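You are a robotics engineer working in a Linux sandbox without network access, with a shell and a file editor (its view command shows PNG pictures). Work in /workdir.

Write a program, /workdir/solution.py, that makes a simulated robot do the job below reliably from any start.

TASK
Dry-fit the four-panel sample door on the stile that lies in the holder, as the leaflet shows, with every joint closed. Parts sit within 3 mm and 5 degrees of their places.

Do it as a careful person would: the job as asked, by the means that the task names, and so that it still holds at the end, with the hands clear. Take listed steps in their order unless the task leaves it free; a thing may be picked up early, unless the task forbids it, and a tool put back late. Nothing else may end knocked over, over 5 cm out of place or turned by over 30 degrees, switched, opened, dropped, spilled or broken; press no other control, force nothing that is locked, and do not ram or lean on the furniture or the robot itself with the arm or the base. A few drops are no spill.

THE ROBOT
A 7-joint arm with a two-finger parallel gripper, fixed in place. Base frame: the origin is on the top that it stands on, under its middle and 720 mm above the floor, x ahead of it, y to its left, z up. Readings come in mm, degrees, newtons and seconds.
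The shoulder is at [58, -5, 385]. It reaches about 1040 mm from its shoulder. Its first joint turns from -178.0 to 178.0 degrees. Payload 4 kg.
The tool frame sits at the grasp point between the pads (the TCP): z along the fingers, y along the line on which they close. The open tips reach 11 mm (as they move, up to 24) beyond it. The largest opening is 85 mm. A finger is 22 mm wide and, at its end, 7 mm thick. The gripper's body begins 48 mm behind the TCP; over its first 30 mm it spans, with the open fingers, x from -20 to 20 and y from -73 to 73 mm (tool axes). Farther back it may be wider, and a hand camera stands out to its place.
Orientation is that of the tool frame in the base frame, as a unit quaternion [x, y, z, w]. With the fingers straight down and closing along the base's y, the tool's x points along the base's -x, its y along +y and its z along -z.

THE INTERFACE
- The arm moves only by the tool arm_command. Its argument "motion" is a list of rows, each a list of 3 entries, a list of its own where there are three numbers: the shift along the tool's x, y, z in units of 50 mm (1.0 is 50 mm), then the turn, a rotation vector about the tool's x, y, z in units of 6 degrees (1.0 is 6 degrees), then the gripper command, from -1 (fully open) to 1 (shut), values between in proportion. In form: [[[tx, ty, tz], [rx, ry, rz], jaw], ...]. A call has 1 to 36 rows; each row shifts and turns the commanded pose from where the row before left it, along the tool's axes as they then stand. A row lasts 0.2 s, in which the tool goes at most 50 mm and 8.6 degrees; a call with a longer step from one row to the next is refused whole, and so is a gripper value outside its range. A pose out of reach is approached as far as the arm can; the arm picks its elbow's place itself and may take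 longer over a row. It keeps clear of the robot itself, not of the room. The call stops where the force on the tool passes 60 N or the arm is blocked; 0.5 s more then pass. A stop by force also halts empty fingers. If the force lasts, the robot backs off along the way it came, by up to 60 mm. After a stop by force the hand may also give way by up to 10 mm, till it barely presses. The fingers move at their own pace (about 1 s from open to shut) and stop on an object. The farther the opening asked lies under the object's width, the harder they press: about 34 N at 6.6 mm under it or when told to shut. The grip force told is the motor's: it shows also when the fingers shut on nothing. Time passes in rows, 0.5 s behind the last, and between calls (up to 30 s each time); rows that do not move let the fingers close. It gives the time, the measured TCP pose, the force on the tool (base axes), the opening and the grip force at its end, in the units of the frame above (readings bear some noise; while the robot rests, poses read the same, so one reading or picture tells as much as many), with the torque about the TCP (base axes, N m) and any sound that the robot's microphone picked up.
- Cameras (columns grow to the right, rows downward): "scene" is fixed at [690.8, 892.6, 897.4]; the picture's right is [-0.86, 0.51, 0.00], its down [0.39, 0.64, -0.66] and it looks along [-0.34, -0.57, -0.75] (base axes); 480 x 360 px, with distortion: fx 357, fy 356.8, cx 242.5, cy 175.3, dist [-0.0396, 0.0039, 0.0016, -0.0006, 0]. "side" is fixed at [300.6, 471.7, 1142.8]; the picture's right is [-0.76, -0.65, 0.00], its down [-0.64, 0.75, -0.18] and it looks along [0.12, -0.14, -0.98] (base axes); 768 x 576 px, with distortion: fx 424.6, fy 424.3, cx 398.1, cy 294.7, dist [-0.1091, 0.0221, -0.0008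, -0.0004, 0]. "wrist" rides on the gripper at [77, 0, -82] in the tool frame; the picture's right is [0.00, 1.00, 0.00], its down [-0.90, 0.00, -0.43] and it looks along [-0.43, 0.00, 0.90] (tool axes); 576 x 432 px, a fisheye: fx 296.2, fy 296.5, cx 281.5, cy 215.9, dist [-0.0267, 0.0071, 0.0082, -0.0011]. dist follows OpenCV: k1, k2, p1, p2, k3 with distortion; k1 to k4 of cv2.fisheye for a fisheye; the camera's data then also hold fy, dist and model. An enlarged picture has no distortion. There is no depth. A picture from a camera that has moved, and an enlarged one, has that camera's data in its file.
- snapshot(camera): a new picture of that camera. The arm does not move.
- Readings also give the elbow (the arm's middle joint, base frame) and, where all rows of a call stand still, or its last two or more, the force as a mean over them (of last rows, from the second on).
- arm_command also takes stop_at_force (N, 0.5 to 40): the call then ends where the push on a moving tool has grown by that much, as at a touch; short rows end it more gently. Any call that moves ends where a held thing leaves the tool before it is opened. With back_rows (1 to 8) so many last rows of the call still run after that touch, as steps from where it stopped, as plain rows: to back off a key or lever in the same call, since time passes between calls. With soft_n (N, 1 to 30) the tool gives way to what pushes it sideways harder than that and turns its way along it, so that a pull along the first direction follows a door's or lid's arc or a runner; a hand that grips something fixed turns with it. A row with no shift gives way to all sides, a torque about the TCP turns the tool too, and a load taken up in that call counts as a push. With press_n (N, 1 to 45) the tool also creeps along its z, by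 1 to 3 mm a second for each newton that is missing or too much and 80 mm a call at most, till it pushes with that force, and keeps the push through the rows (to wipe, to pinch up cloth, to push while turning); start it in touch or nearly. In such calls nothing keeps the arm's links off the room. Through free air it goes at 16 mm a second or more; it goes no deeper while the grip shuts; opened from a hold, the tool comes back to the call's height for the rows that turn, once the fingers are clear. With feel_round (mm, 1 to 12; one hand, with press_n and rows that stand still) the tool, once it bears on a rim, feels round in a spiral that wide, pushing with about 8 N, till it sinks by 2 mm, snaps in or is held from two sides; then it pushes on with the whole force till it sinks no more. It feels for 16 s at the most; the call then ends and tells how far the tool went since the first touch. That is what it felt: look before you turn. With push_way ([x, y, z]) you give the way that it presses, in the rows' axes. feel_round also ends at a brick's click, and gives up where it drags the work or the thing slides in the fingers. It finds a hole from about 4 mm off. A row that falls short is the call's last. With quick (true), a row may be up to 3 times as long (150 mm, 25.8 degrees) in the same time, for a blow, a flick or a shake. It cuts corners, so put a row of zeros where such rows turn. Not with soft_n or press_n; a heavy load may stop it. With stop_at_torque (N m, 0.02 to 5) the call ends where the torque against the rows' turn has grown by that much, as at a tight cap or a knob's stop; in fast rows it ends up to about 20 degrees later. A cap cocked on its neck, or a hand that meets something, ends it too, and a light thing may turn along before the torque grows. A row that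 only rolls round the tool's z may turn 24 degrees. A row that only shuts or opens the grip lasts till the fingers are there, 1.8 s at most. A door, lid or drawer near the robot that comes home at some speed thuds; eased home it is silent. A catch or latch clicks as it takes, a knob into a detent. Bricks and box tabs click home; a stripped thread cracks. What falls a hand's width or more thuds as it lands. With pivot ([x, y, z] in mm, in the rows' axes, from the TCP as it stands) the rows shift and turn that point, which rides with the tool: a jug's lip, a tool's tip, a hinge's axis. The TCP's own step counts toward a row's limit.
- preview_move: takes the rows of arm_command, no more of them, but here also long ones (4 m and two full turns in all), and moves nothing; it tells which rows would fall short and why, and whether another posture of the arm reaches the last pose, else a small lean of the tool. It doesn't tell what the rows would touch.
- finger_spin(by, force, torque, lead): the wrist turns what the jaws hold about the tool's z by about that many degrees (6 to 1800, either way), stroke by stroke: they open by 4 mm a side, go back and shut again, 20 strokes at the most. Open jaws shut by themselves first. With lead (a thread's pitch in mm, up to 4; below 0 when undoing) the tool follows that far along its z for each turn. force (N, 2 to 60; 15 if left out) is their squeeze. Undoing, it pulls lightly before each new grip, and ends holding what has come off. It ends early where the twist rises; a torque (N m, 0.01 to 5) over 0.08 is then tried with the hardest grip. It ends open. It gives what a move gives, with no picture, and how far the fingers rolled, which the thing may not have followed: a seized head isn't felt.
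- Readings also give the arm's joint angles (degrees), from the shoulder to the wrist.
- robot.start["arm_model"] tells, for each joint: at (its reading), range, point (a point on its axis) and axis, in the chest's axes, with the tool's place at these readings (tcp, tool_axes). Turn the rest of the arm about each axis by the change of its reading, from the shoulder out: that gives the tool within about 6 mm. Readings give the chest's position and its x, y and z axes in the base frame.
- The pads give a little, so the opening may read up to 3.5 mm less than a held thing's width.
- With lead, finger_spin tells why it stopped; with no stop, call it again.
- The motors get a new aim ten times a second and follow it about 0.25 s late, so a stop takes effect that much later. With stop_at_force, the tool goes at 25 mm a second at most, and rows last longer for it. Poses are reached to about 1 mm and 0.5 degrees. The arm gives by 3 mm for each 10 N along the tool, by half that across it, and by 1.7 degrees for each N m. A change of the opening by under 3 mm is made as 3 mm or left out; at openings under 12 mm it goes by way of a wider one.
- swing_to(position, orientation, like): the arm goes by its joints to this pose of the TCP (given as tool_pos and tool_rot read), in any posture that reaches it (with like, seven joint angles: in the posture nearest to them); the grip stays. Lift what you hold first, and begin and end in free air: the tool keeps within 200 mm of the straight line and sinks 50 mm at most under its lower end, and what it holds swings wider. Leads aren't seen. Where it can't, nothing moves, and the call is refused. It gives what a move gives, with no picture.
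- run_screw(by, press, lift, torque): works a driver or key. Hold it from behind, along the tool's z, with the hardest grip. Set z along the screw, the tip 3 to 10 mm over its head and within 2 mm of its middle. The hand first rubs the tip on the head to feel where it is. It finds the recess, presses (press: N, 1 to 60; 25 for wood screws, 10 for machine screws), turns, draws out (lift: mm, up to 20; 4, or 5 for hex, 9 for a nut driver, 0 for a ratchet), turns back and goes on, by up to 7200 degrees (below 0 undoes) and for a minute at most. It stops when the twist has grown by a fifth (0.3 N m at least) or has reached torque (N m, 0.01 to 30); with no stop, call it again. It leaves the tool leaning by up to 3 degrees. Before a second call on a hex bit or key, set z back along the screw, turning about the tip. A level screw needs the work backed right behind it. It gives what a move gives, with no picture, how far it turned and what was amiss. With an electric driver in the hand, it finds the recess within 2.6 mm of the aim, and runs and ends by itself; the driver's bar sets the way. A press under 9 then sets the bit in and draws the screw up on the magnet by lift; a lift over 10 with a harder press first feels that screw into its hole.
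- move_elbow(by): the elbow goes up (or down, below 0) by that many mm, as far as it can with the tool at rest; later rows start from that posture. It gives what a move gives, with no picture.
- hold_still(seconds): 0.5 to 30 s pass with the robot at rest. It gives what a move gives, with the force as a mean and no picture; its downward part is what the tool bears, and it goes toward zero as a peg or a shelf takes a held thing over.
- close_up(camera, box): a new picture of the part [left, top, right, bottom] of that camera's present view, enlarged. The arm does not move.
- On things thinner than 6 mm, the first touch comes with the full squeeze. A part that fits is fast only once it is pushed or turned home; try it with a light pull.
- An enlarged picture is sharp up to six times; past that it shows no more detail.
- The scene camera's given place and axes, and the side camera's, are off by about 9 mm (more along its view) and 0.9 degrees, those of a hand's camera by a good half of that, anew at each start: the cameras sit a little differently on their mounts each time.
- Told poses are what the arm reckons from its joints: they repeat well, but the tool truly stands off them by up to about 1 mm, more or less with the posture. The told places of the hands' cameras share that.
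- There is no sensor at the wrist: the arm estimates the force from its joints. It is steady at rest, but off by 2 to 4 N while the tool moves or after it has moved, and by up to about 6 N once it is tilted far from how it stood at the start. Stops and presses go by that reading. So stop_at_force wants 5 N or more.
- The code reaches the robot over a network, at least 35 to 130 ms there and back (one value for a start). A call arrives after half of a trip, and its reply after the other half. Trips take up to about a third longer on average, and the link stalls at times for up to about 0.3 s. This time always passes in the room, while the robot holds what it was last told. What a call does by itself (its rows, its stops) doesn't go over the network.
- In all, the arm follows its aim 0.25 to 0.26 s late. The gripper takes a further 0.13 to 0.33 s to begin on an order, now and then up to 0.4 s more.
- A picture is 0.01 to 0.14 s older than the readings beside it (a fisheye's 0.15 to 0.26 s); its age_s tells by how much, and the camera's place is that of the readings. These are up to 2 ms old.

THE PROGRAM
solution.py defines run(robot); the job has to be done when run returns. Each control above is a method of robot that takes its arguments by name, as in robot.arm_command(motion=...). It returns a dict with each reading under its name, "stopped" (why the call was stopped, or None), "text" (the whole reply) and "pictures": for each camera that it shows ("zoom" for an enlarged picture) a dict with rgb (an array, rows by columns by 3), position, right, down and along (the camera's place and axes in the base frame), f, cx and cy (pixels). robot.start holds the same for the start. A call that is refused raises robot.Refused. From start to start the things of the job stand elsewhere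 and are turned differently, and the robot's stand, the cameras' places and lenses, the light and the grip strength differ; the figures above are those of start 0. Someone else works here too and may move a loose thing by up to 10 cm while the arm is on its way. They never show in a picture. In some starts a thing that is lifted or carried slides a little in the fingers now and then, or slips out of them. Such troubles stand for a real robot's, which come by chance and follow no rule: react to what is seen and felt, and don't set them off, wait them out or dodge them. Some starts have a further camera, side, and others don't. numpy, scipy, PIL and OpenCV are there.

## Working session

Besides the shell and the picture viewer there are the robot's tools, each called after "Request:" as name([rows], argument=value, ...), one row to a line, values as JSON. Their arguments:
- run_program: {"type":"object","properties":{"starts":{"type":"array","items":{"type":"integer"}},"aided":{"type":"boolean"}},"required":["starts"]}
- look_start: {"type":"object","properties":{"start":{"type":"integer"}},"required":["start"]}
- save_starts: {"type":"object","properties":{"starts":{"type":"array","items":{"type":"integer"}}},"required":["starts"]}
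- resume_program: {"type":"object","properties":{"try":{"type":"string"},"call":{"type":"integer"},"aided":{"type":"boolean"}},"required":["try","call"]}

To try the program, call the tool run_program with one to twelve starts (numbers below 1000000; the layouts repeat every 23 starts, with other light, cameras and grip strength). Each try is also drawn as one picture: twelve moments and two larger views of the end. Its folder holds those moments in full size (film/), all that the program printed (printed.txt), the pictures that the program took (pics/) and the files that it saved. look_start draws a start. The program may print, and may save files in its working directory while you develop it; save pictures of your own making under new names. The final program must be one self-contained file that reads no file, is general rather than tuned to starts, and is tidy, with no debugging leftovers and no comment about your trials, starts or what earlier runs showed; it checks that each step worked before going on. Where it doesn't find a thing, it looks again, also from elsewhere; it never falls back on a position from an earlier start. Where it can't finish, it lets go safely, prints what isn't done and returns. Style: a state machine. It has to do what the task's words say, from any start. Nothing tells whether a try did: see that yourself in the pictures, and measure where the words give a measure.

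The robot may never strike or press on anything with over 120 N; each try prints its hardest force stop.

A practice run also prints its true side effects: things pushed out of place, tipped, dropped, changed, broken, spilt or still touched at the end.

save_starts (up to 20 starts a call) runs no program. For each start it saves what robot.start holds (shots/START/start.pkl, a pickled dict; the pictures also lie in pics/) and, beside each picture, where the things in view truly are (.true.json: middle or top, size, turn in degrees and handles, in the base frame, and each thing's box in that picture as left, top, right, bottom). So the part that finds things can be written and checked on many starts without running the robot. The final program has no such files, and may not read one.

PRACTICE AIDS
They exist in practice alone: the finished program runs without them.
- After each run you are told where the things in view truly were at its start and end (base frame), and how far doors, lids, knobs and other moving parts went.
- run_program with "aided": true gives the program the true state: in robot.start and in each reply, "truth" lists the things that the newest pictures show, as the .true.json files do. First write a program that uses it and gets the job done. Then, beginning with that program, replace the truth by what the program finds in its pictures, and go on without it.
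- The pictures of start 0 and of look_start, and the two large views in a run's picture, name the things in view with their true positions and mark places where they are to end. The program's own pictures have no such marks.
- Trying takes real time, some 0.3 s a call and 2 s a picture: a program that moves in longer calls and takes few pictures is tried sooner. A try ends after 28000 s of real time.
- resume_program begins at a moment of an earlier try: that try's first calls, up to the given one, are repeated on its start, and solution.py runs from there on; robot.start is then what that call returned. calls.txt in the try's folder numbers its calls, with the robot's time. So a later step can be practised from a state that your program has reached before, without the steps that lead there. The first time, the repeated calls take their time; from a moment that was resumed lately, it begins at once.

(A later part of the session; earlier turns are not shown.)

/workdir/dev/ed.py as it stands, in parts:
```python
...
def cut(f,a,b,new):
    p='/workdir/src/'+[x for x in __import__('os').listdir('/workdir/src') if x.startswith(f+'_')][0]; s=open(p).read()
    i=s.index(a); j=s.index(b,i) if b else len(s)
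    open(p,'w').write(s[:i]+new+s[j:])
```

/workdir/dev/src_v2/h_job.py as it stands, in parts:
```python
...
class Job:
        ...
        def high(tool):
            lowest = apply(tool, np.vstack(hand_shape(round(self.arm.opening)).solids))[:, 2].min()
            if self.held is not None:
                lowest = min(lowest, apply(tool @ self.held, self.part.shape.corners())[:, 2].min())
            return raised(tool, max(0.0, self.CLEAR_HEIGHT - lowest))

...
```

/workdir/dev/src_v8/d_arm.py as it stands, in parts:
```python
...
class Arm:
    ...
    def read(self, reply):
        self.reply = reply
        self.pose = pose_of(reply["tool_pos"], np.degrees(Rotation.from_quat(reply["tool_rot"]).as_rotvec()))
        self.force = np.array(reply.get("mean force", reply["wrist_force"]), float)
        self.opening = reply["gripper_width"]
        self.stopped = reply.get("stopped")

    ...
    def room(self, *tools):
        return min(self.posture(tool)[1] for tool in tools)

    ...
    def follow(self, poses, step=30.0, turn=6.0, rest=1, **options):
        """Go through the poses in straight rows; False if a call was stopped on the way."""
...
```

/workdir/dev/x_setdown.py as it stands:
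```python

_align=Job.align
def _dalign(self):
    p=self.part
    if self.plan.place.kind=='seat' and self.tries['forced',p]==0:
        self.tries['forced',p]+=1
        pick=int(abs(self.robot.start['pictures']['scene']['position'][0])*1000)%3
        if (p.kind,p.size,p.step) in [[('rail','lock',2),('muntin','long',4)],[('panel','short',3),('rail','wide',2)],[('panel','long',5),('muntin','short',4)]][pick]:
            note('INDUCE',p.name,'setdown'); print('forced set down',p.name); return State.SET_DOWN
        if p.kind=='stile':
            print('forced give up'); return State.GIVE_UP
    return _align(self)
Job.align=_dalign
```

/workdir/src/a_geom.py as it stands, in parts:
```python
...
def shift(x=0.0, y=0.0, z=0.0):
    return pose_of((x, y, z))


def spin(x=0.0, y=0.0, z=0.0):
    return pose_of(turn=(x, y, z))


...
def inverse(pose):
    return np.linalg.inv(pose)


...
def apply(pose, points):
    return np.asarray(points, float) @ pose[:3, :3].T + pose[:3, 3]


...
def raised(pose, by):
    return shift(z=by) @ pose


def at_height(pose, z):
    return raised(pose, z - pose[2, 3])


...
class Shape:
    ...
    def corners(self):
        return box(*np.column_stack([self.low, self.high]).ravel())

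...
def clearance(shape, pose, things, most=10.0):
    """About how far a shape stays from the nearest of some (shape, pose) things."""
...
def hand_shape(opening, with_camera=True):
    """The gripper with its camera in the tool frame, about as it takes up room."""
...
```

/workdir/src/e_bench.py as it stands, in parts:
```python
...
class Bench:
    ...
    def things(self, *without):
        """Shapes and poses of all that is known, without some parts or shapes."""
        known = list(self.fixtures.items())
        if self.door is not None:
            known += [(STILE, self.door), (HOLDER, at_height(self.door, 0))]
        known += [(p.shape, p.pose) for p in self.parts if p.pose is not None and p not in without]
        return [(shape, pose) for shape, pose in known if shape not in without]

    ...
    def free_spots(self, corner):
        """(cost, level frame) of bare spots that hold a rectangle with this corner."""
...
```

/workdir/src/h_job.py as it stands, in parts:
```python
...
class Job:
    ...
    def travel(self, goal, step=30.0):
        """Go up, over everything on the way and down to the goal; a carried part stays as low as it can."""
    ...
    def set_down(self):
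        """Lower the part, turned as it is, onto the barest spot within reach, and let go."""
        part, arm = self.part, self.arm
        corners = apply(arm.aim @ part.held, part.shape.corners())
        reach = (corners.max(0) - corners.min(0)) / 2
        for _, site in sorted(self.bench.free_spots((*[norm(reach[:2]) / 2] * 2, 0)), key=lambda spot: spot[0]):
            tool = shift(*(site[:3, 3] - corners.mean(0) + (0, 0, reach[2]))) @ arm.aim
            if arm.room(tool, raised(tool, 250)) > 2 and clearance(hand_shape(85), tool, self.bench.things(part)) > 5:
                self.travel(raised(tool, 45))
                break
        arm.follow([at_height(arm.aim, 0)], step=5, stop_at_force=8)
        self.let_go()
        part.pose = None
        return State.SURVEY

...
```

Request:
run_program(starts=[0,2,4,7,9,10], aided=true)

```text
start 0: the program ran to its end; ended at 1033 s after 517 calls; force stops 0; side effects: none; picture: runs/037_start0/film.png
truly, at the start (base frame, mm): door stile middle [368.0, 292.0, 20.0], turned 93.0 degrees; wide door rail middle [223.0, -103.0, 104.0], turned 92.0 degrees; lock rail middle [423.0, -96.0, 104.0], turned 92.0 degrees; narrow door rail middle [323.0, -99.0, 104.0], turned 92.0 degrees; short raised panel middle [395.0, 632.0, 47.0], turned 101.0 degrees; short raised panel middle [277.0, 609.0, 47.0], turned 101.0 degrees; short muntin middle [433.0, 411.0, 15.0], turned 85.0 degrees; long raised panel middle [336.0, 621.0, 47.0], turned 101.0 degrees; long raised panel middle [218.0, 597.0, 47.0], turned 101.0 degrees; long muntin middle [428.0, 190.0, 15.0], turned 95.0 degrees; door stile middle [265.0, 270.0, 32.0], turned 90.0 degrees; rail block middle [323.0, -99.0, 17.0], turned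 92.0 degrees
truly, at the end (base frame, mm): door stile middle [265.0, 271.0, 212.0], turned 90.0 degrees; wide door rail middle [265.0, 100.0, 122.0], turned 90.0 degrees; lock rail middle [266.0, 255.0, 122.0], turned 90.0 degrees; narrow door rail middle [265.0, 450.0, 122.0], turned 90.0 degrees; short raised panel middle [265.0, 180.0, 164.0], turned -90.0 degrees; short raised panel middle [265.0, 181.0, 79.0], turned -90.0 degrees; short muntin middle [265.0, 181.0, 122.0], turned -90.0 degrees; long raised panel middle [265.0, 355.0, 164.0], turned 90.0 degrees; long raised panel middle [265.0, 355.0, 79.0], turned 90.0 degrees; long muntin middle [265.0, 355.0, 122.0], turned 90.0 degrees; door stile middle [265.0, 270.0, 32.0], turned 90.0 degrees; leaflet middle [45.0, 552.0, 133.0], turned 97.0 degrees
forced set down short muntin (step 4)
forced set down long panel (step 5)
forced give up
Not done, still to fit: top stile (step 6).

start 2: the program ran to its end; ended at 1296 s after 593 calls; force stops 0; side effects: none; picture: runs/037_start2/film.png
truly, at the start (base frame, mm): door stile middle [365.0, -146.0, 20.0], turned 47.0 degrees; wide door rail middle [-55.0, -218.0, 104.0], turned 53.0 degrees; lock rail middle [105.0, -338.0, 104.0], turned 53.0 degrees; narrow door rail middle [25.0, -278.0, 104.0], turned 53.0 degrees; short raised panel middle [684.0, 148.0, 47.0], turned 61.0 degrees; short raised panel middle [579.0, 206.0, 47.0], turned 61.0 degrees; short muntin middle [537.0, -76.0, 15.0], turned 43.0 degrees; long raised panel middle [631.0, 177.0, 47.0], turned 61.0 degrees; long raised panel middle [526.0, 235.0, 47.0], turned 61.0 degrees; long muntin middle [341.0, -262.0, 15.0], turned 49.0 degrees;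 door stile middle [308.0, -67.0, 32.0], turned 45.0 degrees
truly, at the end (base frame, mm): door stile middle [308.0, -68.0, 212.0], turned 45.0 degrees; wide door rail middle [188.0, -188.0, 122.0], turned 45.0 degrees; lock rail middle [297.0, -78.0, 122.0], turned 45.0 degrees; narrow door rail middle [435.0, 60.0, 122.0], turned 45.0 degrees; short raised panel middle [244.0, -131.0, 79.0], turned -135.0 degrees; short raised panel middle [244.0, -132.0, 164.0], turned 45.0 degrees; short muntin middle [244.0, -132.0, 122.0], turned 45.0 degrees; long raised panel middle [368.0, -7.0, 164.0], turned -135.0 degrees; long raised panel middle [368.0, -8.0, 79.0], turned 45.0 degrees; long muntin middle [368.0, -7.0, 122.0], turned -135.0 degrees; door stile middle [308.0, -67.0, 32.0], turned 45.0 degrees
forced set down short muntin (step 4)
forced set down long panel (step 5)
forced give up
Not done, still to fit: top stile (step 6).

start 4: the program ran to its end; ended at 1010 s after 531 calls; force stops 0; side effects: none; picture: runs/037_start4/film.png
truly, at the start (base frame, mm): door stile middle [367.0, 257.0, 20.0], turned 88.0 degrees; wide door rail middle [178.0, -50.0, 104.0], turned 68.0 degrees; lock rail middle [364.0, -125.0, 104.0], turned 68.0 degrees; narrow door rail middle [271.0, -88.0, 104.0], turned 68.0 degrees; short raised panel middle [355.0, 624.0, 47.0], turned 82.0 degrees; short raised panel middle [237.0, 641.0, 47.0], turned 82.0 degrees; short muntin middle [448.0, 425.0, 15.0], turned 88.0 degrees; long raised panel middle [296.0, 633.0, 47.0], turned 82.0 degrees; long raised panel middle [177.0, 650.0, 47.0], turned 82.0 degrees; long muntin middle [438.0, 151.0, 15.0], turned 87.0 degrees; door stile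 middle [265.0, 270.0, 32.0], turned 90.0 degrees; leaflet middle [-18.0, 617.0, 133.0], turned 80.0 degrees
truly, at the end (base frame, mm): door stile middle [265.0, 270.0, 212.0], turned 90.0 degrees; wide door rail middle [265.0, 100.0, 122.0], turned 90.0 degrees; lock rail middle [265.0, 255.0, 122.0], turned 90.0 degrees; narrow door rail middle [265.0, 450.0, 122.0], turned 90.0 degrees; short raised panel middle [265.0, 180.0, 164.0], turned -90.0 degrees; short raised panel middle [265.0, 180.0, 79.0], turned -90.0 degrees; short muntin middle [265.0, 181.0, 122.0], turned -90.0 degrees; long raised panel middle [265.0, 356.0, 79.0], turned -90.0 degrees; long raised panel middle [265.0, 355.0, 164.0], turned 90.0 degrees; long muntin middle [265.0, 355.0, 122.0], turned 90.0 degrees; door stile middle [265.0, 270.0, 32.0], turned 90.0 degrees
forced set down short muntin (step 4)
forced set down long panel (step 5)
forced give up
Not done, still to fit: top stile (step 6).

start 7: the program ran to its end; ended at 1073 s after 536 calls; force stops 0; side effects: none; picture: runs/037_start7/film.png
truly, at the start (base frame, mm): door stile middle [388.0, -142.0, 20.0], turned 45.0 degrees; wide door rail middle [-54.0, -225.0, 104.0], turned 59.0 degrees; lock rail middle [117.0, -330.0, 104.0], turned 59.0 degrees; narrow door rail middle [31.0, -278.0, 104.0], turned 59.0 degrees; short raised panel middle [624.0, 156.0, 47.0], turned 68.0 degrees; short raised panel middle [513.0, 202.0, 47.0], turned 68.0 degrees; short muntin middle [530.0, -84.0, 15.0], turned 35.0 degrees; long raised panel middle [569.0, 179.0, 47.0], turned 68.0 degrees; long raised panel middle [458.0, 224.0, 47.0], turned 68.0 degrees; long muntin middle [369.0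, -231.0, 15.0], turned 47.0 degrees; door stile middle [308.0, -67.0, 32.0], turned 45.0 degrees
truly, at the end (base frame, mm): door stile middle [309.0, -67.0, 212.0], turned 45.0 degrees; wide door rail middle [188.0, -187.0, 122.0], turned 45.0 degrees; lock rail middle [298.0, -78.0, 122.0], turned -135.0 degrees; narrow door rail middle [436.0, 60.0, 122.0], turned 45.0 degrees; short raised panel middle [245.0, -130.0, 164.0], turned 45.0 degrees; short raised panel middle [245.0, -130.0, 79.0], turned 45.0 degrees; short muntin middle [245.0, -131.0, 122.0], turned 45.0 degrees; long raised panel middle [369.0, -7.0, 79.0], turned 45.0 degrees; long raised panel middle [369.0, -7.0, 164.0], turned 45.0 degrees; long muntin middle [369.0, -6.0, 122.0], turned 45.0 degrees; door stile middle [308.0, -67.0, 32.0], turned 45.0 degrees
forced set down lock rail (step 2)
forced set down long muntin (step 4)
forced give up
Not done, still to fit: top stile (step 6).

start 9: the program ran to its end; ended at 1114 s after 558 calls; force stops 0; side effects: none; picture: runs/037_start9/film.png
truly, at the start (base frame, mm): door stile middle [363.0, 268.0, 20.0], turned 94.0 degrees; wide door rail middle [171.0, -198.0, 104.0], turned 117.0 degrees; lock rail middle [350.0, -107.0, 104.0], turned 117.0 degrees; narrow door rail middle [261.0, -153.0, 104.0], turned 117.0 degrees; short raised panel middle [394.0, 585.0, 47.0], turned 78.0 degrees; short raised panel middle [277.0, 611.0, 47.0], turned 78.0 degrees; short muntin middle [427.0, 344.0, 15.0], turned 92.0 degrees; long raised panel middle [335.0, 598.0, 47.0], turned 78.0 degrees; long raised panel middle [218.0, 623.0, 47.0], turned 78.0 degrees; long muntin middle [424.0, 153.0, 15.0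], turned 86.0 degrees; door stile middle [265.0, 220.0, 32.0], turned 90.0 degrees
truly, at the end (base frame, mm): door stile middle [265.0, 220.0, 212.0], turned 90.0 degrees; wide door rail middle [265.0, 51.0, 122.0], turned 90.0 degrees; lock rail middle [265.0, 205.0, 122.0], turned -90.0 degrees; narrow door rail middle [265.0, 400.0, 122.0], turned 90.0 degrees; short raised panel middle [265.0, 131.0, 79.0], turned -90.0 degrees; short raised panel middle [265.0, 131.0, 164.0], turned 90.0 degrees; short muntin middle [265.0, 131.0, 122.0], turned 90.0 degrees; long raised panel middle [265.0, 306.0, 79.0], turned -90.0 degrees; long raised panel middle [265.0, 305.0, 164.0], turned 90.0 degrees; long muntin middle [265.0, 305.0, 122.0], turned -90.0 degrees; door stile middle [265.0, 220.0, 32.0], turned 90.0 degrees
forced set down lock rail (step 2)
forced set down long muntin (step 4)
forced give up
Not done, still to fit: top stile (step 6).

start 10: the program ran to its end; ended at 1094 s after 550 calls; force stops 0; side effects: none; picture: runs/037_start10/film.png
truly, at the start (base frame, mm): door stile middle [366.0, 314.0, 20.0], turned 88.0 degrees; wide door rail middle [205.0, -72.0, 104.0], turned 75.0 degrees; lock rail middle [398.0, -123.0, 104.0], turned 75.0 degrees; narrow door rail middle [302.0, -98.0, 104.0], turned 75.0 degrees; short raised panel middle [361.0, 657.0, 47.0], turned 86.0 degrees; short raised panel middle [242.0, 666.0, 47.0], turned 86.0 degrees; short muntin middle [431.0, 382.0, 15.0], turned 91.0 degrees; long raised panel middle [302.0, 661.0, 47.0], turned 86.0 degrees; long raised panel middle [182.0, 670.0, 47.0], turned 86.0 degrees; long muntin middle [428.0, 137.0, 15.0], turned 98.0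 degrees; door stile middle [265.0, 270.0, 32.0], turned 90.0 degrees
truly, at the end (base frame, mm): door stile middle [265.0, 271.0, 212.0], turned 90.0 degrees; wide door rail middle [265.0, 101.0, 122.0], turned 90.0 degrees; lock rail middle [265.0, 256.0, 122.0], turned 90.0 degrees; narrow door rail middle [265.0, 451.0, 122.0], turned 90.0 degrees; short raised panel middle [265.0, 181.0, 164.0], turned -90.0 degrees; short raised panel middle [265.0, 180.0, 79.0], turned 90.0 degrees; short muntin middle [265.0, 181.0, 122.0], turned 90.0 degrees; long raised panel middle [265.0, 356.0, 79.0], turned -90.0 degrees; long raised panel middle [265.0, 356.0, 164.0], turned 90.0 degrees; long muntin middle [265.0, 357.0, 122.0], turned 90.0 degrees; door stile middle [265.0, 270.0, 32.0], turned 90.0 degrees
forced set down wide rail (step 2)
forced set down short panel (step 3)
forced give up
Not done, still to fit: top stile (step 6).
```

```bash
cd /workdir; cat > /tmp/e.py <<'EOF'
exec(open('/workdir/dev/ed.py').read())
cut('h','''        """Lower the part, turned as it is''','''        arm.follow([at_height(arm.aim, 0)]''','''        """Lower the part, tilted as it is, onto the barest spot within reach, and let go."""
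        part, arm = self.part, self.arm
        pose = arm.aim @ part.held
        x, y, _ = pose[:3, part.shape.high.argmax()]
        level = shift(*pose[:3, 3]) @ spin(z=np.degrees(np.arctan2(y, x)))
        corner = apply(inverse(level) @ pose, part.shape.corners()).max(0)
        spots = sorted(self.bench.free_spots(corner), key=operator.itemgetter(0))
        for (_, site), yaw in itertools.product(spots, (0, 180)):
            tool = raised(site, corner[2]) @ spin(z=yaw) @ inverse(level) @ arm.aim
            if arm.room(tool, raised(tool, 250)) > 2 and clearance(hand_shape(85), tool, self.bench.things(part)) > 5:
                self.travel(raised(tool, 45))
                break
''')
EOF
python3 /tmp/e.py; python3 dev/final.py; grep -n "def set_down" -A20 src/h_job.py; sh build.sh dev/x_setdown.py
```

```text
2364 lines; long: []
606:    def set_down(self):
607-        """Lower the part, tilted as it is, onto the barest spot within reach, and let go."""
608-        part, arm = self.part, self.arm
609-        pose = arm.aim @ part.held
610-        x, y, _ = pose[:3, part.shape.high.argmax()]
611-        level = shift(*pose[:3, 3]) @ spin(z=np.degrees(np.arctan2(y, x)))
612-        corner = apply(inverse(level) @ pose, part.shape.corners()).max(0)
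613-        spots = sorted(self.bench.free_spots(corner), key=operator.itemgetter(0))
614-        for (_, site), yaw in itertools.product(spots, (0, 180)):
615-            tool = raised(site, corner[2]) @ spin(z=yaw) @ inverse(level) @ arm.aim
616-            if arm.room(tool, raised(tool, 250)) > 2 and clearance(hand_shape(85), tool, self.bench.things(part)) > 5:
617-                self.travel(raised(tool, 45))
618-                break
619-        arm.follow([at_height(arm.aim, 0)], step=5, stop_at_force=8)
620-        self.let_go()
621-        part.pose = None
622-        return State.SURVEY
623-
624-    def recover(self):
625-        """Back off; carry on if the part is still in the fingers, else see where things now are."""
626-        part, arm = self.part, self.arm
```

Request:
run_program(starts=[1,5,8,11], aided=true)

```text
start 1: the program ran to its end; ended at 1073 s after 579 calls; force stops 0; side effects: none; picture: runs/038_start1/film.png
truly, at the start (base frame, mm): door stile middle [369.0, 289.0, 20.0], turned 91.0 degrees; wide door rail middle [181.0, -120.0, 104.0], turned 118.0 degrees; lock rail middle [357.0, -25.0, 104.0], turned 118.0 degrees; narrow door rail middle [269.0, -72.0, 104.0], turned 118.0 degrees; short raised panel middle [363.0, 677.0, 47.0], turned 113.0 degrees; short raised panel middle [253.0, 629.0, 47.0], turned 113.0 degrees; short muntin middle [423.0, 445.0, 15.0], turned 96.0 degrees; long raised panel middle [308.0, 653.0, 47.0], turned 113.0 degrees; long raised panel middle [198.0, 606.0, 47.0], turned 113.0 degrees; long muntin middle [431.0, 228.0, 15.0], turned 89.0 degrees; door stile middle [265.0, 270.0, 32.0], turned 90.0 degrees; leaflet middle [-27.0, 541.0, 133.0], turned 93.0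 degrees; panel stand middle [280.0, 641.0, 10.0], turned 113.0 degrees
truly, at the end (base frame, mm): door stile middle [382.0, 289.0, 20.0], turned 90.0 degrees; wide door rail middle [265.0, 100.0, 122.0], turned 90.0 degrees; lock rail middle [265.0, 255.0, 122.0], turned 90.0 degrees; narrow door rail middle [265.0, 450.0, 122.0], turned 90.0 degrees; short raised panel middle [266.0, 179.0, 164.0], turned -90.0 degrees; short raised panel middle [265.0, 181.0, 79.0], turned -90.0 degrees; short muntin middle [265.0, 180.0, 122.0], turned -90.0 degrees; long raised panel middle [266.0, 355.0, 79.0], turned -90.0 degrees; long raised panel middle [265.0, 355.0, 164.0], turned -90.0 degrees; long muntin middle [266.0, 356.0, 122.0], turned 90.0 degrees; door stile middle [265.0, 270.0, 32.0], turned 90.0 degrees
forced set down short muntin (step 4)
forced set down long panel (step 5)
forced give up
Not done, still to fit: top stile (step 6).

start 5: the program ran to its end; ended at 1434 s after 663 calls; force stops 0; side effects: none; picture: runs/038_start5/film.png
truly, at the start (base frame, mm): door stile middle [370.0, -136.0, 20.0], turned 44.0 degrees; wide door rail middle [-38.0, -240.0, 104.0], turned 63.0 degrees; lock rail middle [141.0, -330.0, 104.0], turned 63.0 degrees; narrow door rail middle [51.0, -285.0, 104.0], turned 63.0 degrees; short raised panel middle [611.0, 60.0, 47.0], turned 14.0 degrees; short raised panel middle [582.0, 176.0, 47.0], turned 14.0 degrees; short muntin middle [484.0, -108.0, 15.0], turned 38.0 degrees; long raised panel middle [596.0, 118.0, 47.0], turned 14.0 degrees; long raised panel middle [567.0, 235.0, 47.0], turned 14.0 degrees; long muntin middle [357.0, -240.0, 15.0], turned 34.0 degrees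; door stile middle [308.0, -67.0, 32.0], turned 45.0 degrees
truly, at the end (base frame, mm): 
GRASP: the arm stopped short: stopped in row 8: the held thing left the tool; the commanded pose is now the measured one
forced set down short muntin (step 4)
forced set down long panel (step 5)
forced give up
Not done, still to fit: top stile (step 6).

start 8: the program ran to its end; ended at 1089 s after 525 calls; force stops 0; side effects: none; picture: runs/038_start8/film.png
truly, at the start (base frame, mm): door stile middle [357.0, 260.0, 20.0], turned 89.0 degrees; wide door rail middle [189.0, -48.0, 104.0], turned 91.0 degrees; lock rail middle [389.0, -45.0, 104.0], turned 91.0 degrees; narrow door rail middle [289.0, -46.0, 104.0], turned 91.0 degrees; short raised panel middle [346.0, 654.0, 47.0], turned 87.0 degrees; short raised panel middle [226.0, 661.0, 47.0], turned 87.0 degrees; short muntin middle [429.0, 420.0, 15.0], turned 74.0 degrees; long raised panel middle [286.0, 658.0, 47.0], turned 87.0 degrees; long raised panel middle [166.0, 665.0, 47.0], turned 87.0 degrees; long muntin middle [430.0, 237.0, 15.0], turned 93.0 degrees; door stile middle [265.0, 270.0, 32.0], turned 90.0 degrees; leaflet middle [17.0, 509.0, 133.0], turned 89.0 degrees; panel stand middle [256.0, 659.0, 10.0], turned 87.0 degrees
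truly, at the end (base frame, mm): door stile middle [382.0, 266.0, 20.0], turned 90.0 degrees; wide door rail middle [266.0, 100.0, 122.0], turned 90.0 degrees; lock rail middle [266.0, 255.0, 122.0], turned 90.0 degrees; narrow door rail middle [266.0, 450.0, 122.0], turned 90.0 degrees; short raised panel middle [266.0, 180.0, 164.0], turned -90.0 degrees; short raised panel middle [266.0, 180.0, 79.0], turned -90.0 degrees; short muntin middle [266.0, 180.0, 122.0], turned 90.0 degrees; long raised panel middle [266.0, 355.0, 164.0], turned -90.0 degrees; long raised panel middle [265.0, 356.0, 79.0], turned -90.0 degrees; long muntin middle [265.0, 356.0, 122.0], turned 90.0 degrees; door stile middle [265.0, 270.0, 32.0], turned 90.0 degrees
forced set down wide rail (step 2)
forced set down short panel (step 3)
forced give up
Not done, still to fit: top stile (step 6).

start 11: the program ran to its end; ended at 1209 s after 606 calls; force stops 0; side effects: none; picture: runs/038_start11/film.png
truly, at the start (base frame, mm): door stile middle [372.0, 302.0, 20.0], turned 91.0 degrees; wide door rail middle [167.0, -107.0, 104.0], turned 103.0 degrees; lock rail middle [362.0, -60.0, 104.0], turned 103.0 degrees; narrow door rail middle [265.0, -83.0, 104.0], turned 103.0 degrees; short raised panel middle [410.0, 648.0, 47.0], turned 92.0 degrees; short raised panel middle [290.0, 644.0, 47.0], turned 92.0 degrees; short muntin middle [421.0, 382.0, 15.0], turned 91.0 degrees; long raised panel middle [350.0, 646.0, 47.0], turned 92.0 degrees; long raised panel middle [230.0, 642.0, 47.0], turned 92.0 degrees; long muntin middle [438.0, 186.0, 15.0], turned 87.0 degrees; door stile middle [265.0, 270.0, 32.0], turned 90.0 degrees; leaflet middle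 [0.0, 608.0, 133.0], turned 91.0 degrees
truly, at the end (base frame, mm): door stile middle [382.0, 254.0, 20.0], turned 89.0 degrees; wide door rail middle [265.0, 100.0, 122.0], turned 90.0 degrees; lock rail middle [265.0, 255.0, 122.0], turned 90.0 degrees; narrow door rail middle [265.0, 450.0, 122.0], turned 90.0 degrees; short raised panel middle [265.0, 180.0, 164.0], turned -90.0 degrees; short raised panel middle [265.0, 181.0, 79.0], turned -90.0 degrees; short muntin middle [265.0, 180.0, 122.0], turned 90.0 degrees; long raised panel middle [265.0, 356.0, 164.0], turned -90.0 degrees; long raised panel middle [265.0, 355.0, 79.0], turned -90.0 degrees; long muntin middle [265.0, 356.0, 122.0], turned 90.0 degrees; door stile middle [265.0, 270.0, 32.0], turned 90.0 degrees
FIND_DOOR: the arm stopped short: the arm was blocked (arm near the robot's body); the commanded pose is now the measured one
forced set down wide rail (step 2)
forced set down short panel (step 3)
forced give up
Not done, still to fit: top stile (step 6).
```

View /workdir/runs/038_start5/film.png

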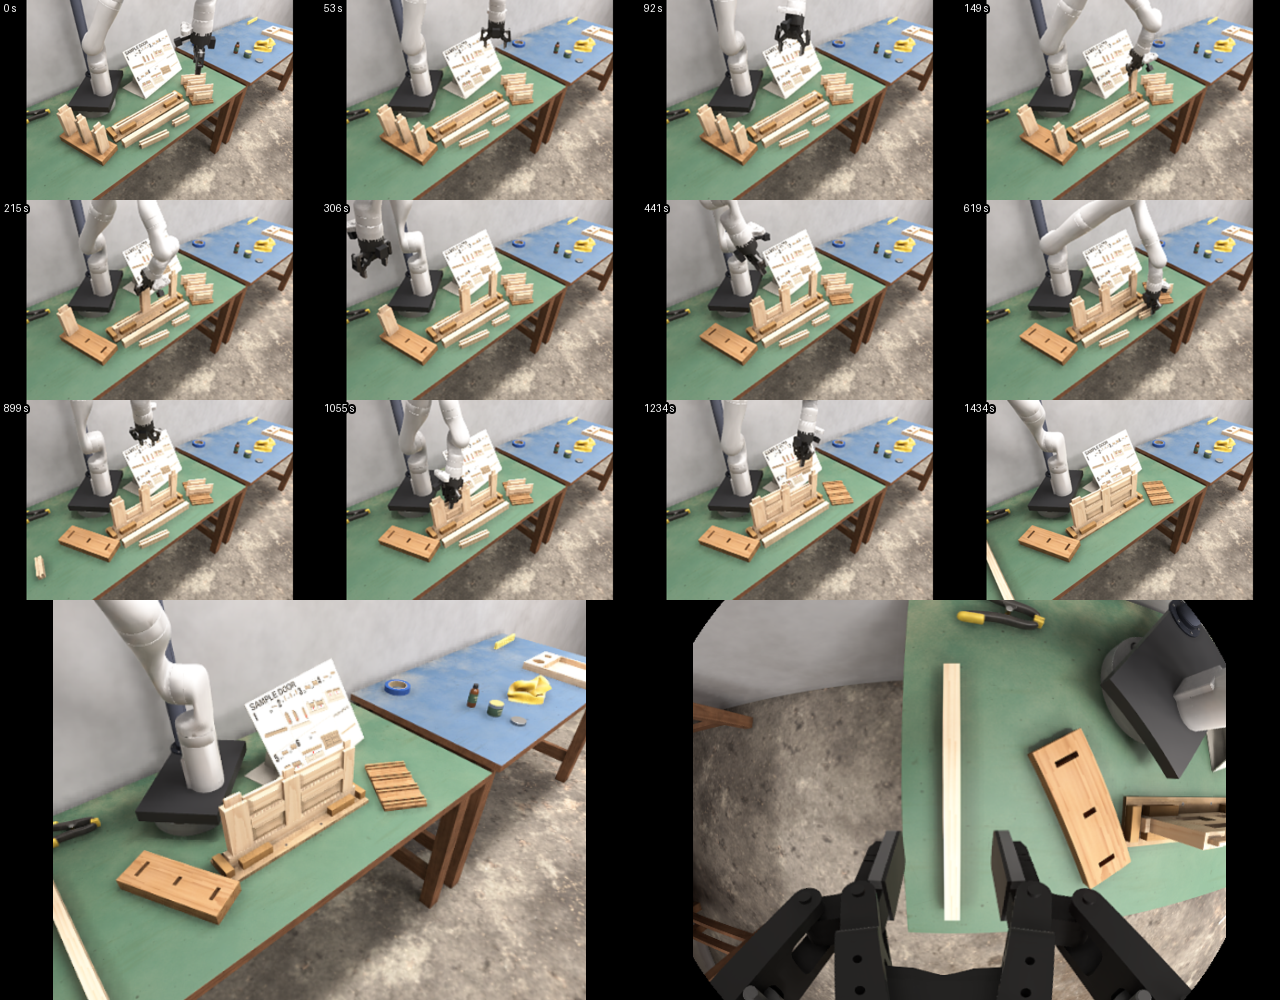

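```bash
cd /workdir; head -12 runs/038_start11/log.txt | cut -c1-250; head -14 runs/038_start11/calls.txt | cut -c1-250; echo; tail -8 runs/038_start5/log.txt | cut -c1-250; grep -l "near the robot" runs/*/printed.txt
```

```text
== FIND_DOOR  0.0 [81.0, 21.9, -6.2, 88.1, 2.5, 70.1, 92.5]
swing [  58.2    -0.05    0.    116.48   25.08   78.61 -126.03] [81.1, 21.5, -5.0, 88.7, 2.6, 70.5, 87.5] the arm was blocked (arm near the robot's body); the commanded pose is now the measured one [-345.83  -13.53 -146.56  -29.8   -15.3   123.52]
TROUBLE Trouble("the arm stopped short: the arm was blocked (arm near the robot's body); the commanded pose is now the measured one")
== RECOVER  5.3 [81.1, 21.5, -5.0, 88.7, 2.6, 70.5, 87.5]
== FIND_DOOR  9.4 [80.9, 21.4, -5.2, 88.5, 2.6, 70.8, 87.4]
swing [-67.53   2.21   0.   105.92   0.01  59.87  -0.06] [-56.7, 2.0, 11.7, 106.1, -0.7, 60.0, 1.0] None [-0.12  0.25  0.18  0.15 -0.22 -0.03]
swing [-23.19   2.65   0.   102.     0.    73.34  -0.04] [-31.7, 2.9, -8.9, 101.8, 0.6, 73.2, -0.5] None [ 0.43 -0.7   0.07 -0.03  0.11 -0.03]
swing [ 23.27   2.65   0.   102.     0.    73.34  -0.04] [19.9, 2.9, -3.3, 101.8, 0.2, 73.5, -0.2] None [-0.16 -0.55  0.15 -0.01 -0.25  0.16]
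swing [ 67.65   2.21   0.   105.92   0.01  59.87  -0.06] [55.5, 2.8, -12.4, 105.3, 0.6, 60.1, -0.6] None [ 0.25 -0.12  0.57  0.18 -0.12  0.16]
swing [  64.65    0.03    0.    116.4    25.1    78.59 -125.98] [54.2, 0.5, -10.1, 115.9, 25.1, 78.7, -125.7] None [-0.43 -0.19 -0.17 -0.21 -0.1   0.08]
swing [63.02  8.11  0.   99.27  0.01 60.62 -0.06] [58.0, 8.5, -5.6, 98.9, 1.1, 60.9, -1.1] None [-0.23  0.34  0.37 -0.11 -0.21  0.18]
== CALIBRATE  57.8 [57.9, 8.1, -5.7, 99.3, 1.1, 60.3, -0.7]
1 0.1 s snapshot
2 3.3 s arm_command
3 5.3 s swing_to
4 7.5 s hold_still
5 8.4 s arm_command
6 9.4 s arm_command
7 10.5 s arm_command
8 17.8 s swing_to
9 19.2 s arm_command
10 19.4 s snapshot
11 20.4 s arm_command
12 22.8 s swing_to
13 24.2 s arm_command
14 24.3 s snapshot

opening 26.0 force [-1.59  2.25  0.35] off [ 0.2  -0.3  -0.15  0.17  0.09 -0.12]
   fit [ 0.   -0.92 -0.16  0.03 -0.01  0.02] sup [1. 1. 1. 1. 1. 1.] seen [ 0. 96. 69. 93. 25. 36.] score 1.0 #172
   in hand [ 0.16 -0.56 -0.38  0.15 -0.1  -0.15]
== CARRY top stile (step 6) 1411.0 [-3.5, 48.5, 7.3, 116.2, 20.9, 29.8, -146.3]
== ALIGN top stile (step 6) 1414.1 [2.2, 15.3, 0.3, 120.5, 15.4, 60.2, -146.5]
== GIVE_UP top stile (step 6) 1414.1 [2.2, 15.3, 0.3, 120.5, 15.4, 60.2, -146.5]
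elbow 27.324823882901 [-92.5, 55.0, 15.5, 91.3, 6.2, 45.6, -126.8] None [ 0.37  0.3  -0.15  0.07  0.   -0.09]
== CLEAR top stile (step 6) 1431.2 [-92.2, 53.3, 16.1, 91.3, 5.8, 47.1, -125.9]
runs/009_start11/printed.txt
runs/009_start4/printed.txt
runs/018_start11/printed.txt
runs/024_start11/printed.txt
runs/025_start4/printed.txt
runs/038_start11/printed.txt
```

```bash
cd /workdir; python3 dev/final.py; cp solution.py dev/final_v1.py; cp -r src dev/src_v9; python3 -c "import solution"; grep -n "truth\|open(\|pickle" solution.py
```

```text
2364 lines; long: []
```

Request:
run_program(starts=[12,13,14,15,16,17])

```text
start 12: the program ran to its end; ended at 929 s after 500 calls; force stops 0; side effects: none; picture: runs/039_start12/film.png
truly, at the start (base frame, mm): door stile middle [360.0, 143.0, 20.0], turned 87.0 degrees; wide door rail middle [152.0, -158.0, 104.0], turned 95.0 degrees; lock rail middle [351.0, -142.0, 104.0], turned 95.0 degrees; narrow door rail middle [252.0, -150.0, 104.0], turned 95.0 degrees; short raised panel middle [359.0, 631.0, 47.0], turned 107.0 degrees; short raised panel middle [244.0, 595.0, 47.0], turned 107.0 degrees; short muntin middle [434.0, 364.0, 15.0], turned 82.0 degrees; long raised panel middle [302.0, 613.0, 47.0], turned 107.0 degrees; long raised panel middle [187.0, 577.0, 47.0], turned 107.0 degrees; long muntin middle [441.0, 165.0, 15.0], turned 92.0 degrees; door stile middle [265.0, 220.0, 32.0], turned 90.0 degrees; panel stand middle [273.0, 604.0, 10.0], turned 107.0 degrees
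truly, at the end (base frame, mm): door stile middle [265.0, 221.0, 212.0], turned 90.0 degrees; wide door rail middle [266.0, 51.0, 122.0], turned 90.0 degrees; lock rail middle [265.0, 206.0, 122.0], turned 90.0 degrees; narrow door rail middle [265.0, 401.0, 122.0], turned 90.0 degrees; short raised panel middle [265.0, 131.0, 79.0], turned -90.0 degrees; short raised panel middle [265.0, 131.0, 164.0], turned 90.0 degrees; short muntin middle [265.0, 131.0, 122.0], turned 90.0 degrees; long raised panel middle [265.0, 306.0, 79.0], turned -90.0 degrees; long raised panel middle [265.0, 306.0, 164.0], turned -90.0 degrees; long muntin middle [265.0, 306.0, 122.0], turned 90.0 degrees; door stile middle [265.0, 221.0, 32.0], turned 90.0 degrees
The door is fitted, with every joint closed.

start 13: the program ran to its end; ended at 888 s after 490 calls; force stops 0; side effects: none; picture: runs/039_start13/film.png
truly, at the start (base frame, mm): door stile middle [377.0, 279.0, 20.0], turned 91.0 degrees; wide door rail middle [210.0, -42.0, 104.0], turned 58.0 degrees; lock rail middle [380.0, -149.0, 104.0], turned 58.0 degrees; narrow door rail middle [295.0, -96.0, 104.0], turned 58.0 degrees; short raised panel middle [349.0, 687.0, 47.0], turned 120.0 degrees; short raised panel middle [245.0, 627.0, 47.0], turned 120.0 degrees; short muntin middle [441.0, 361.0, 15.0], turned 82.0 degrees; long raised panel middle [297.0, 657.0, 47.0], turned 120.0 degrees; long raised panel middle [194.0, 597.0, 47.0], turned 120.0 degrees; long muntin middle [434.0, 178.0, 15.0], turned 96.0 degrees; door stile middle [265.0, 270.0, 32.0], turned 90.0 degrees; panel stand middle [271.0, 642.0, 10.0], turned 120.0 degrees
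truly, at the end (base frame, mm): door stile middle [265.0, 271.0, 212.0], turned 90.0 degrees; wide door rail middle [265.0, 100.0, 122.0], turned 90.0 degrees; lock rail middle [265.0, 256.0, 122.0], turned 90.0 degrees; narrow door rail middle [265.0, 451.0, 122.0], turned 90.0 degrees; short raised panel middle [265.0, 180.0, 164.0], turned -90.0 degrees; short raised panel middle [265.0, 180.0, 79.0], turned -90.0 degrees; short muntin middle [265.0, 181.0, 122.0], turned 90.0 degrees; long raised panel middle [265.0, 355.0, 164.0], turned -90.0 degrees; long raised panel middle [265.0, 356.0, 79.0], turned -90.0 degrees; long muntin middle [265.0, 356.0, 122.0], turned 90.0 degrees; door stile middle [265.0, 270.0, 32.0], turned 90.0 degrees
The door is fitted, with every joint closed.

start 14: the program ran to its end; ended at 992 s after 556 calls; force stops 0; side effects: none; picture: runs/039_start14/film.png
truly, at the start (base frame, mm): door stile middle [358.0, 236.0, 20.0], turned 88.0 degrees; wide door rail middle [211.0, -116.0, 104.0], turned 107.0 degrees; lock rail middle [402.0, -56.0, 104.0], turned 107.0 degrees; narrow door rail middle [307.0, -86.0, 104.0], turned 107.0 degrees; short raised panel middle [330.0, 613.0, 47.0], turned 60.0 degrees; short raised panel middle [226.0, 673.0, 47.0], turned 60.0 degrees; short muntin middle [443.0, 441.0, 15.0], turned 89.0 degrees; long raised panel middle [278.0, 643.0, 47.0], turned 60.0 degrees; long raised panel middle [174.0, 703.0, 47.0], turned 60.0 degrees; long muntin middle [420.0, 173.0, 15.0], turned 92.0 degrees; door stile middle [265.0, 270.0, 32.0], turned 90.0 degrees; panel stand middle [252.0, 658.0, 10.0], turned 60.0 degrees; leaflet middle [-34.0, 570.0, 133.0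], turned 94.0 degrees
truly, at the end (base frame, mm): door stile middle [265.0, 270.0, 212.0], turned 90.0 degrees; wide door rail middle [266.0, 100.0, 122.0], turned 90.0 degrees; lock rail middle [265.0, 255.0, 122.0], turned 90.0 degrees; narrow door rail middle [265.0, 450.0, 122.0], turned 90.0 degrees; short raised panel middle [265.0, 179.0, 79.0], turned -90.0 degrees; short raised panel middle [265.0, 180.0, 164.0], turned -90.0 degrees; short muntin middle [265.0, 180.0, 122.0], turned 90.0 degrees; long raised panel middle [265.0, 354.0, 164.0], turned 90.0 degrees; long raised panel middle [265.0, 355.0, 79.0], turned -90.0 degrees; long muntin middle [265.0, 355.0, 122.0], turned 90.0 degrees; door stile middle [265.0, 270.0, 32.0], turned 90.0 degrees
The door is fitted, with every joint closed.

start 15: the program ran to its end; ended at 957 s after 558 calls; force stops 0; side effects: none; picture: runs/039_start15/film.png
truly, at the start (base frame, mm): door stile middle [354.0, 298.0, 20.0], turned 91.0 degrees; wide door rail middle [167.0, -73.0, 104.0], turned 83.0 degrees; lock rail middle [366.0, -96.0, 104.0], turned 83.0 degrees; narrow door rail middle [266.0, -84.0, 104.0], turned 83.0 degrees; short raised panel middle [392.0, 653.0, 47.0], turned 92.0 degrees; short raised panel middle [272.0, 649.0, 47.0], turned 92.0 degrees; short muntin middle [425.0, 358.0, 15.0], turned 81.0 degrees; long raised panel middle [332.0, 651.0, 47.0], turned 92.0 degrees; long raised panel middle [212.0, 647.0, 47.0], turned 92.0 degrees; long muntin middle [425.0, 194.0, 15.0], turned 98.0 degrees; door stile middle [265.0, 270.0, 32.0], turned 90.0 degrees
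truly, at the end (base frame, mm): door stile middle [265.0, 270.0, 212.0], turned 90.0 degrees; wide door rail middle [265.0, 100.0, 122.0], turned 90.0 degrees; lock rail middle [265.0, 256.0, 122.0], turned 90.0 degrees; narrow door rail middle [266.0, 451.0, 122.0], turned 90.0 degrees; short raised panel middle [265.0, 180.0, 164.0], turned -90.0 degrees; short raised panel middle [265.0, 180.0, 79.0], turned -90.0 degrees; short muntin middle [265.0, 181.0, 122.0], turned 90.0 degrees; long raised panel middle [265.0, 355.0, 164.0], turned -90.0 degrees; long raised panel middle [265.0, 356.0, 79.0], turned -90.0 degrees; long muntin middle [265.0, 356.0, 122.0], turned 90.0 degrees; door stile middle [265.0, 270.0, 32.0], turned 90.0 degrees
The door is fitted, with every joint closed.

start 16: the program ran to its end; ended at 1012 s after 550 calls; force stops 0; side effects: none; picture: runs/039_start16/film.png
truly, at the start (base frame, mm): door stile middle [359.0, 266.0, 20.0], turned 93.0 degrees; wide door rail middle [184.0, -48.0, 104.0], turned 94.0 degrees; lock rail middle [384.0, -32.0, 104.0], turned 94.0 degrees; narrow door rail middle [284.0, -40.0, 104.0], turned 94.0 degrees; short raised panel middle [408.0, 574.0, 47.0], turned 69.0 degrees; short raised panel middle [296.0, 618.0, 47.0], turned 69.0 degrees; short muntin middle [437.0, 380.0, 15.0], turned 89.0 degrees; long raised panel middle [352.0, 596.0, 47.0], turned 69.0 degrees; long raised panel middle [240.0, 639.0, 47.0], turned 69.0 degrees; long muntin middle [429.0, 220.0, 15.0], turned 97.0 degrees; door stile middle [265.0, 270.0, 32.0], turned 90.0 degrees; panel stand middle [324.0, 607.0, 10.0], turned 69.0 degrees
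truly, at the end (base frame, mm): door stile middle [265.0, 271.0, 212.0], turned 90.0 degrees; wide door rail middle [265.0, 101.0, 122.0], turned 90.0 degrees; lock rail middle [265.0, 256.0, 122.0], turned 90.0 degrees; narrow door rail middle [265.0, 451.0, 122.0], turned 90.0 degrees; short raised panel middle [265.0, 181.0, 79.0], turned -90.0 degrees; short raised panel middle [265.0, 181.0, 164.0], turned -90.0 degrees; short muntin middle [265.0, 181.0, 122.0], turned 90.0 degrees; long raised panel middle [265.0, 356.0, 164.0], turned 90.0 degrees; long raised panel middle [265.0, 357.0, 79.0], turned -90.0 degrees; long muntin middle [265.0, 356.0, 122.0], turned -90.0 degrees; door stile middle [265.0, 271.0, 32.0], turned 90.0 degrees
The door is fitted, with every joint closed.

start 17: the program ran to its end; ended at 947 s after 518 calls; force stops 0; side effects: none; picture: runs/039_start17/film.png
truly, at the start (base frame, mm): door stile middle [353.0, 302.0, 20.0], turned 90.0 degrees; wide door rail middle [168.0, -41.0, 104.0], turned 74.0 degrees; lock rail middle [360.0, -96.0, 104.0], turned 74.0 degrees; narrow door rail middle [264.0, -68.0, 104.0], turned 74.0 degrees; short raised panel middle [362.0, 678.0, 47.0], turned 116.0 degrees; short raised panel middle [254.0, 625.0, 47.0], turned 116.0 degrees; short muntin middle [424.0, 457.0, 15.0], turned 96.0 degrees; long raised panel middle [308.0, 651.0, 47.0], turned 116.0 degrees; long raised panel middle [200.0, 598.0, 47.0], turned 116.0 degrees; long muntin middle [418.0, 231.0, 15.0], turned 76.0 degrees; door stile middle [265.0, 270.0, 32.0], turned 90.0 degrees; panel stand middle [281.0, 638.0, 10.0], turned 116.0 degrees; leaflet middle [34.0, 518.0, 133.0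], turned 92.0 degrees
truly, at the end (base frame, mm): door stile middle [266.0, 271.0, 212.0], turned 90.0 degrees; wide door rail middle [265.0, 100.0, 122.0], turned 90.0 degrees; lock rail middle [265.0, 256.0, 122.0], turned 90.0 degrees; narrow door rail middle [265.0, 451.0, 122.0], turned 90.0 degrees; short raised panel middle [265.0, 181.0, 79.0], turned -90.0 degrees; short raised panel middle [266.0, 180.0, 164.0], turned -90.0 degrees; short muntin middle [266.0, 181.0, 122.0], turned 90.0 degrees; long raised panel middle [265.0, 356.0, 79.0], turned -90.0 degrees; long raised panel middle [266.0, 355.0, 164.0], turned 90.0 degrees; long muntin middle [265.0, 356.0, 122.0], turned 90.0 degrees; door stile middle [265.0, 270.0, 32.0], turned 90.0 degrees
The door is fitted, with every joint closed.
```

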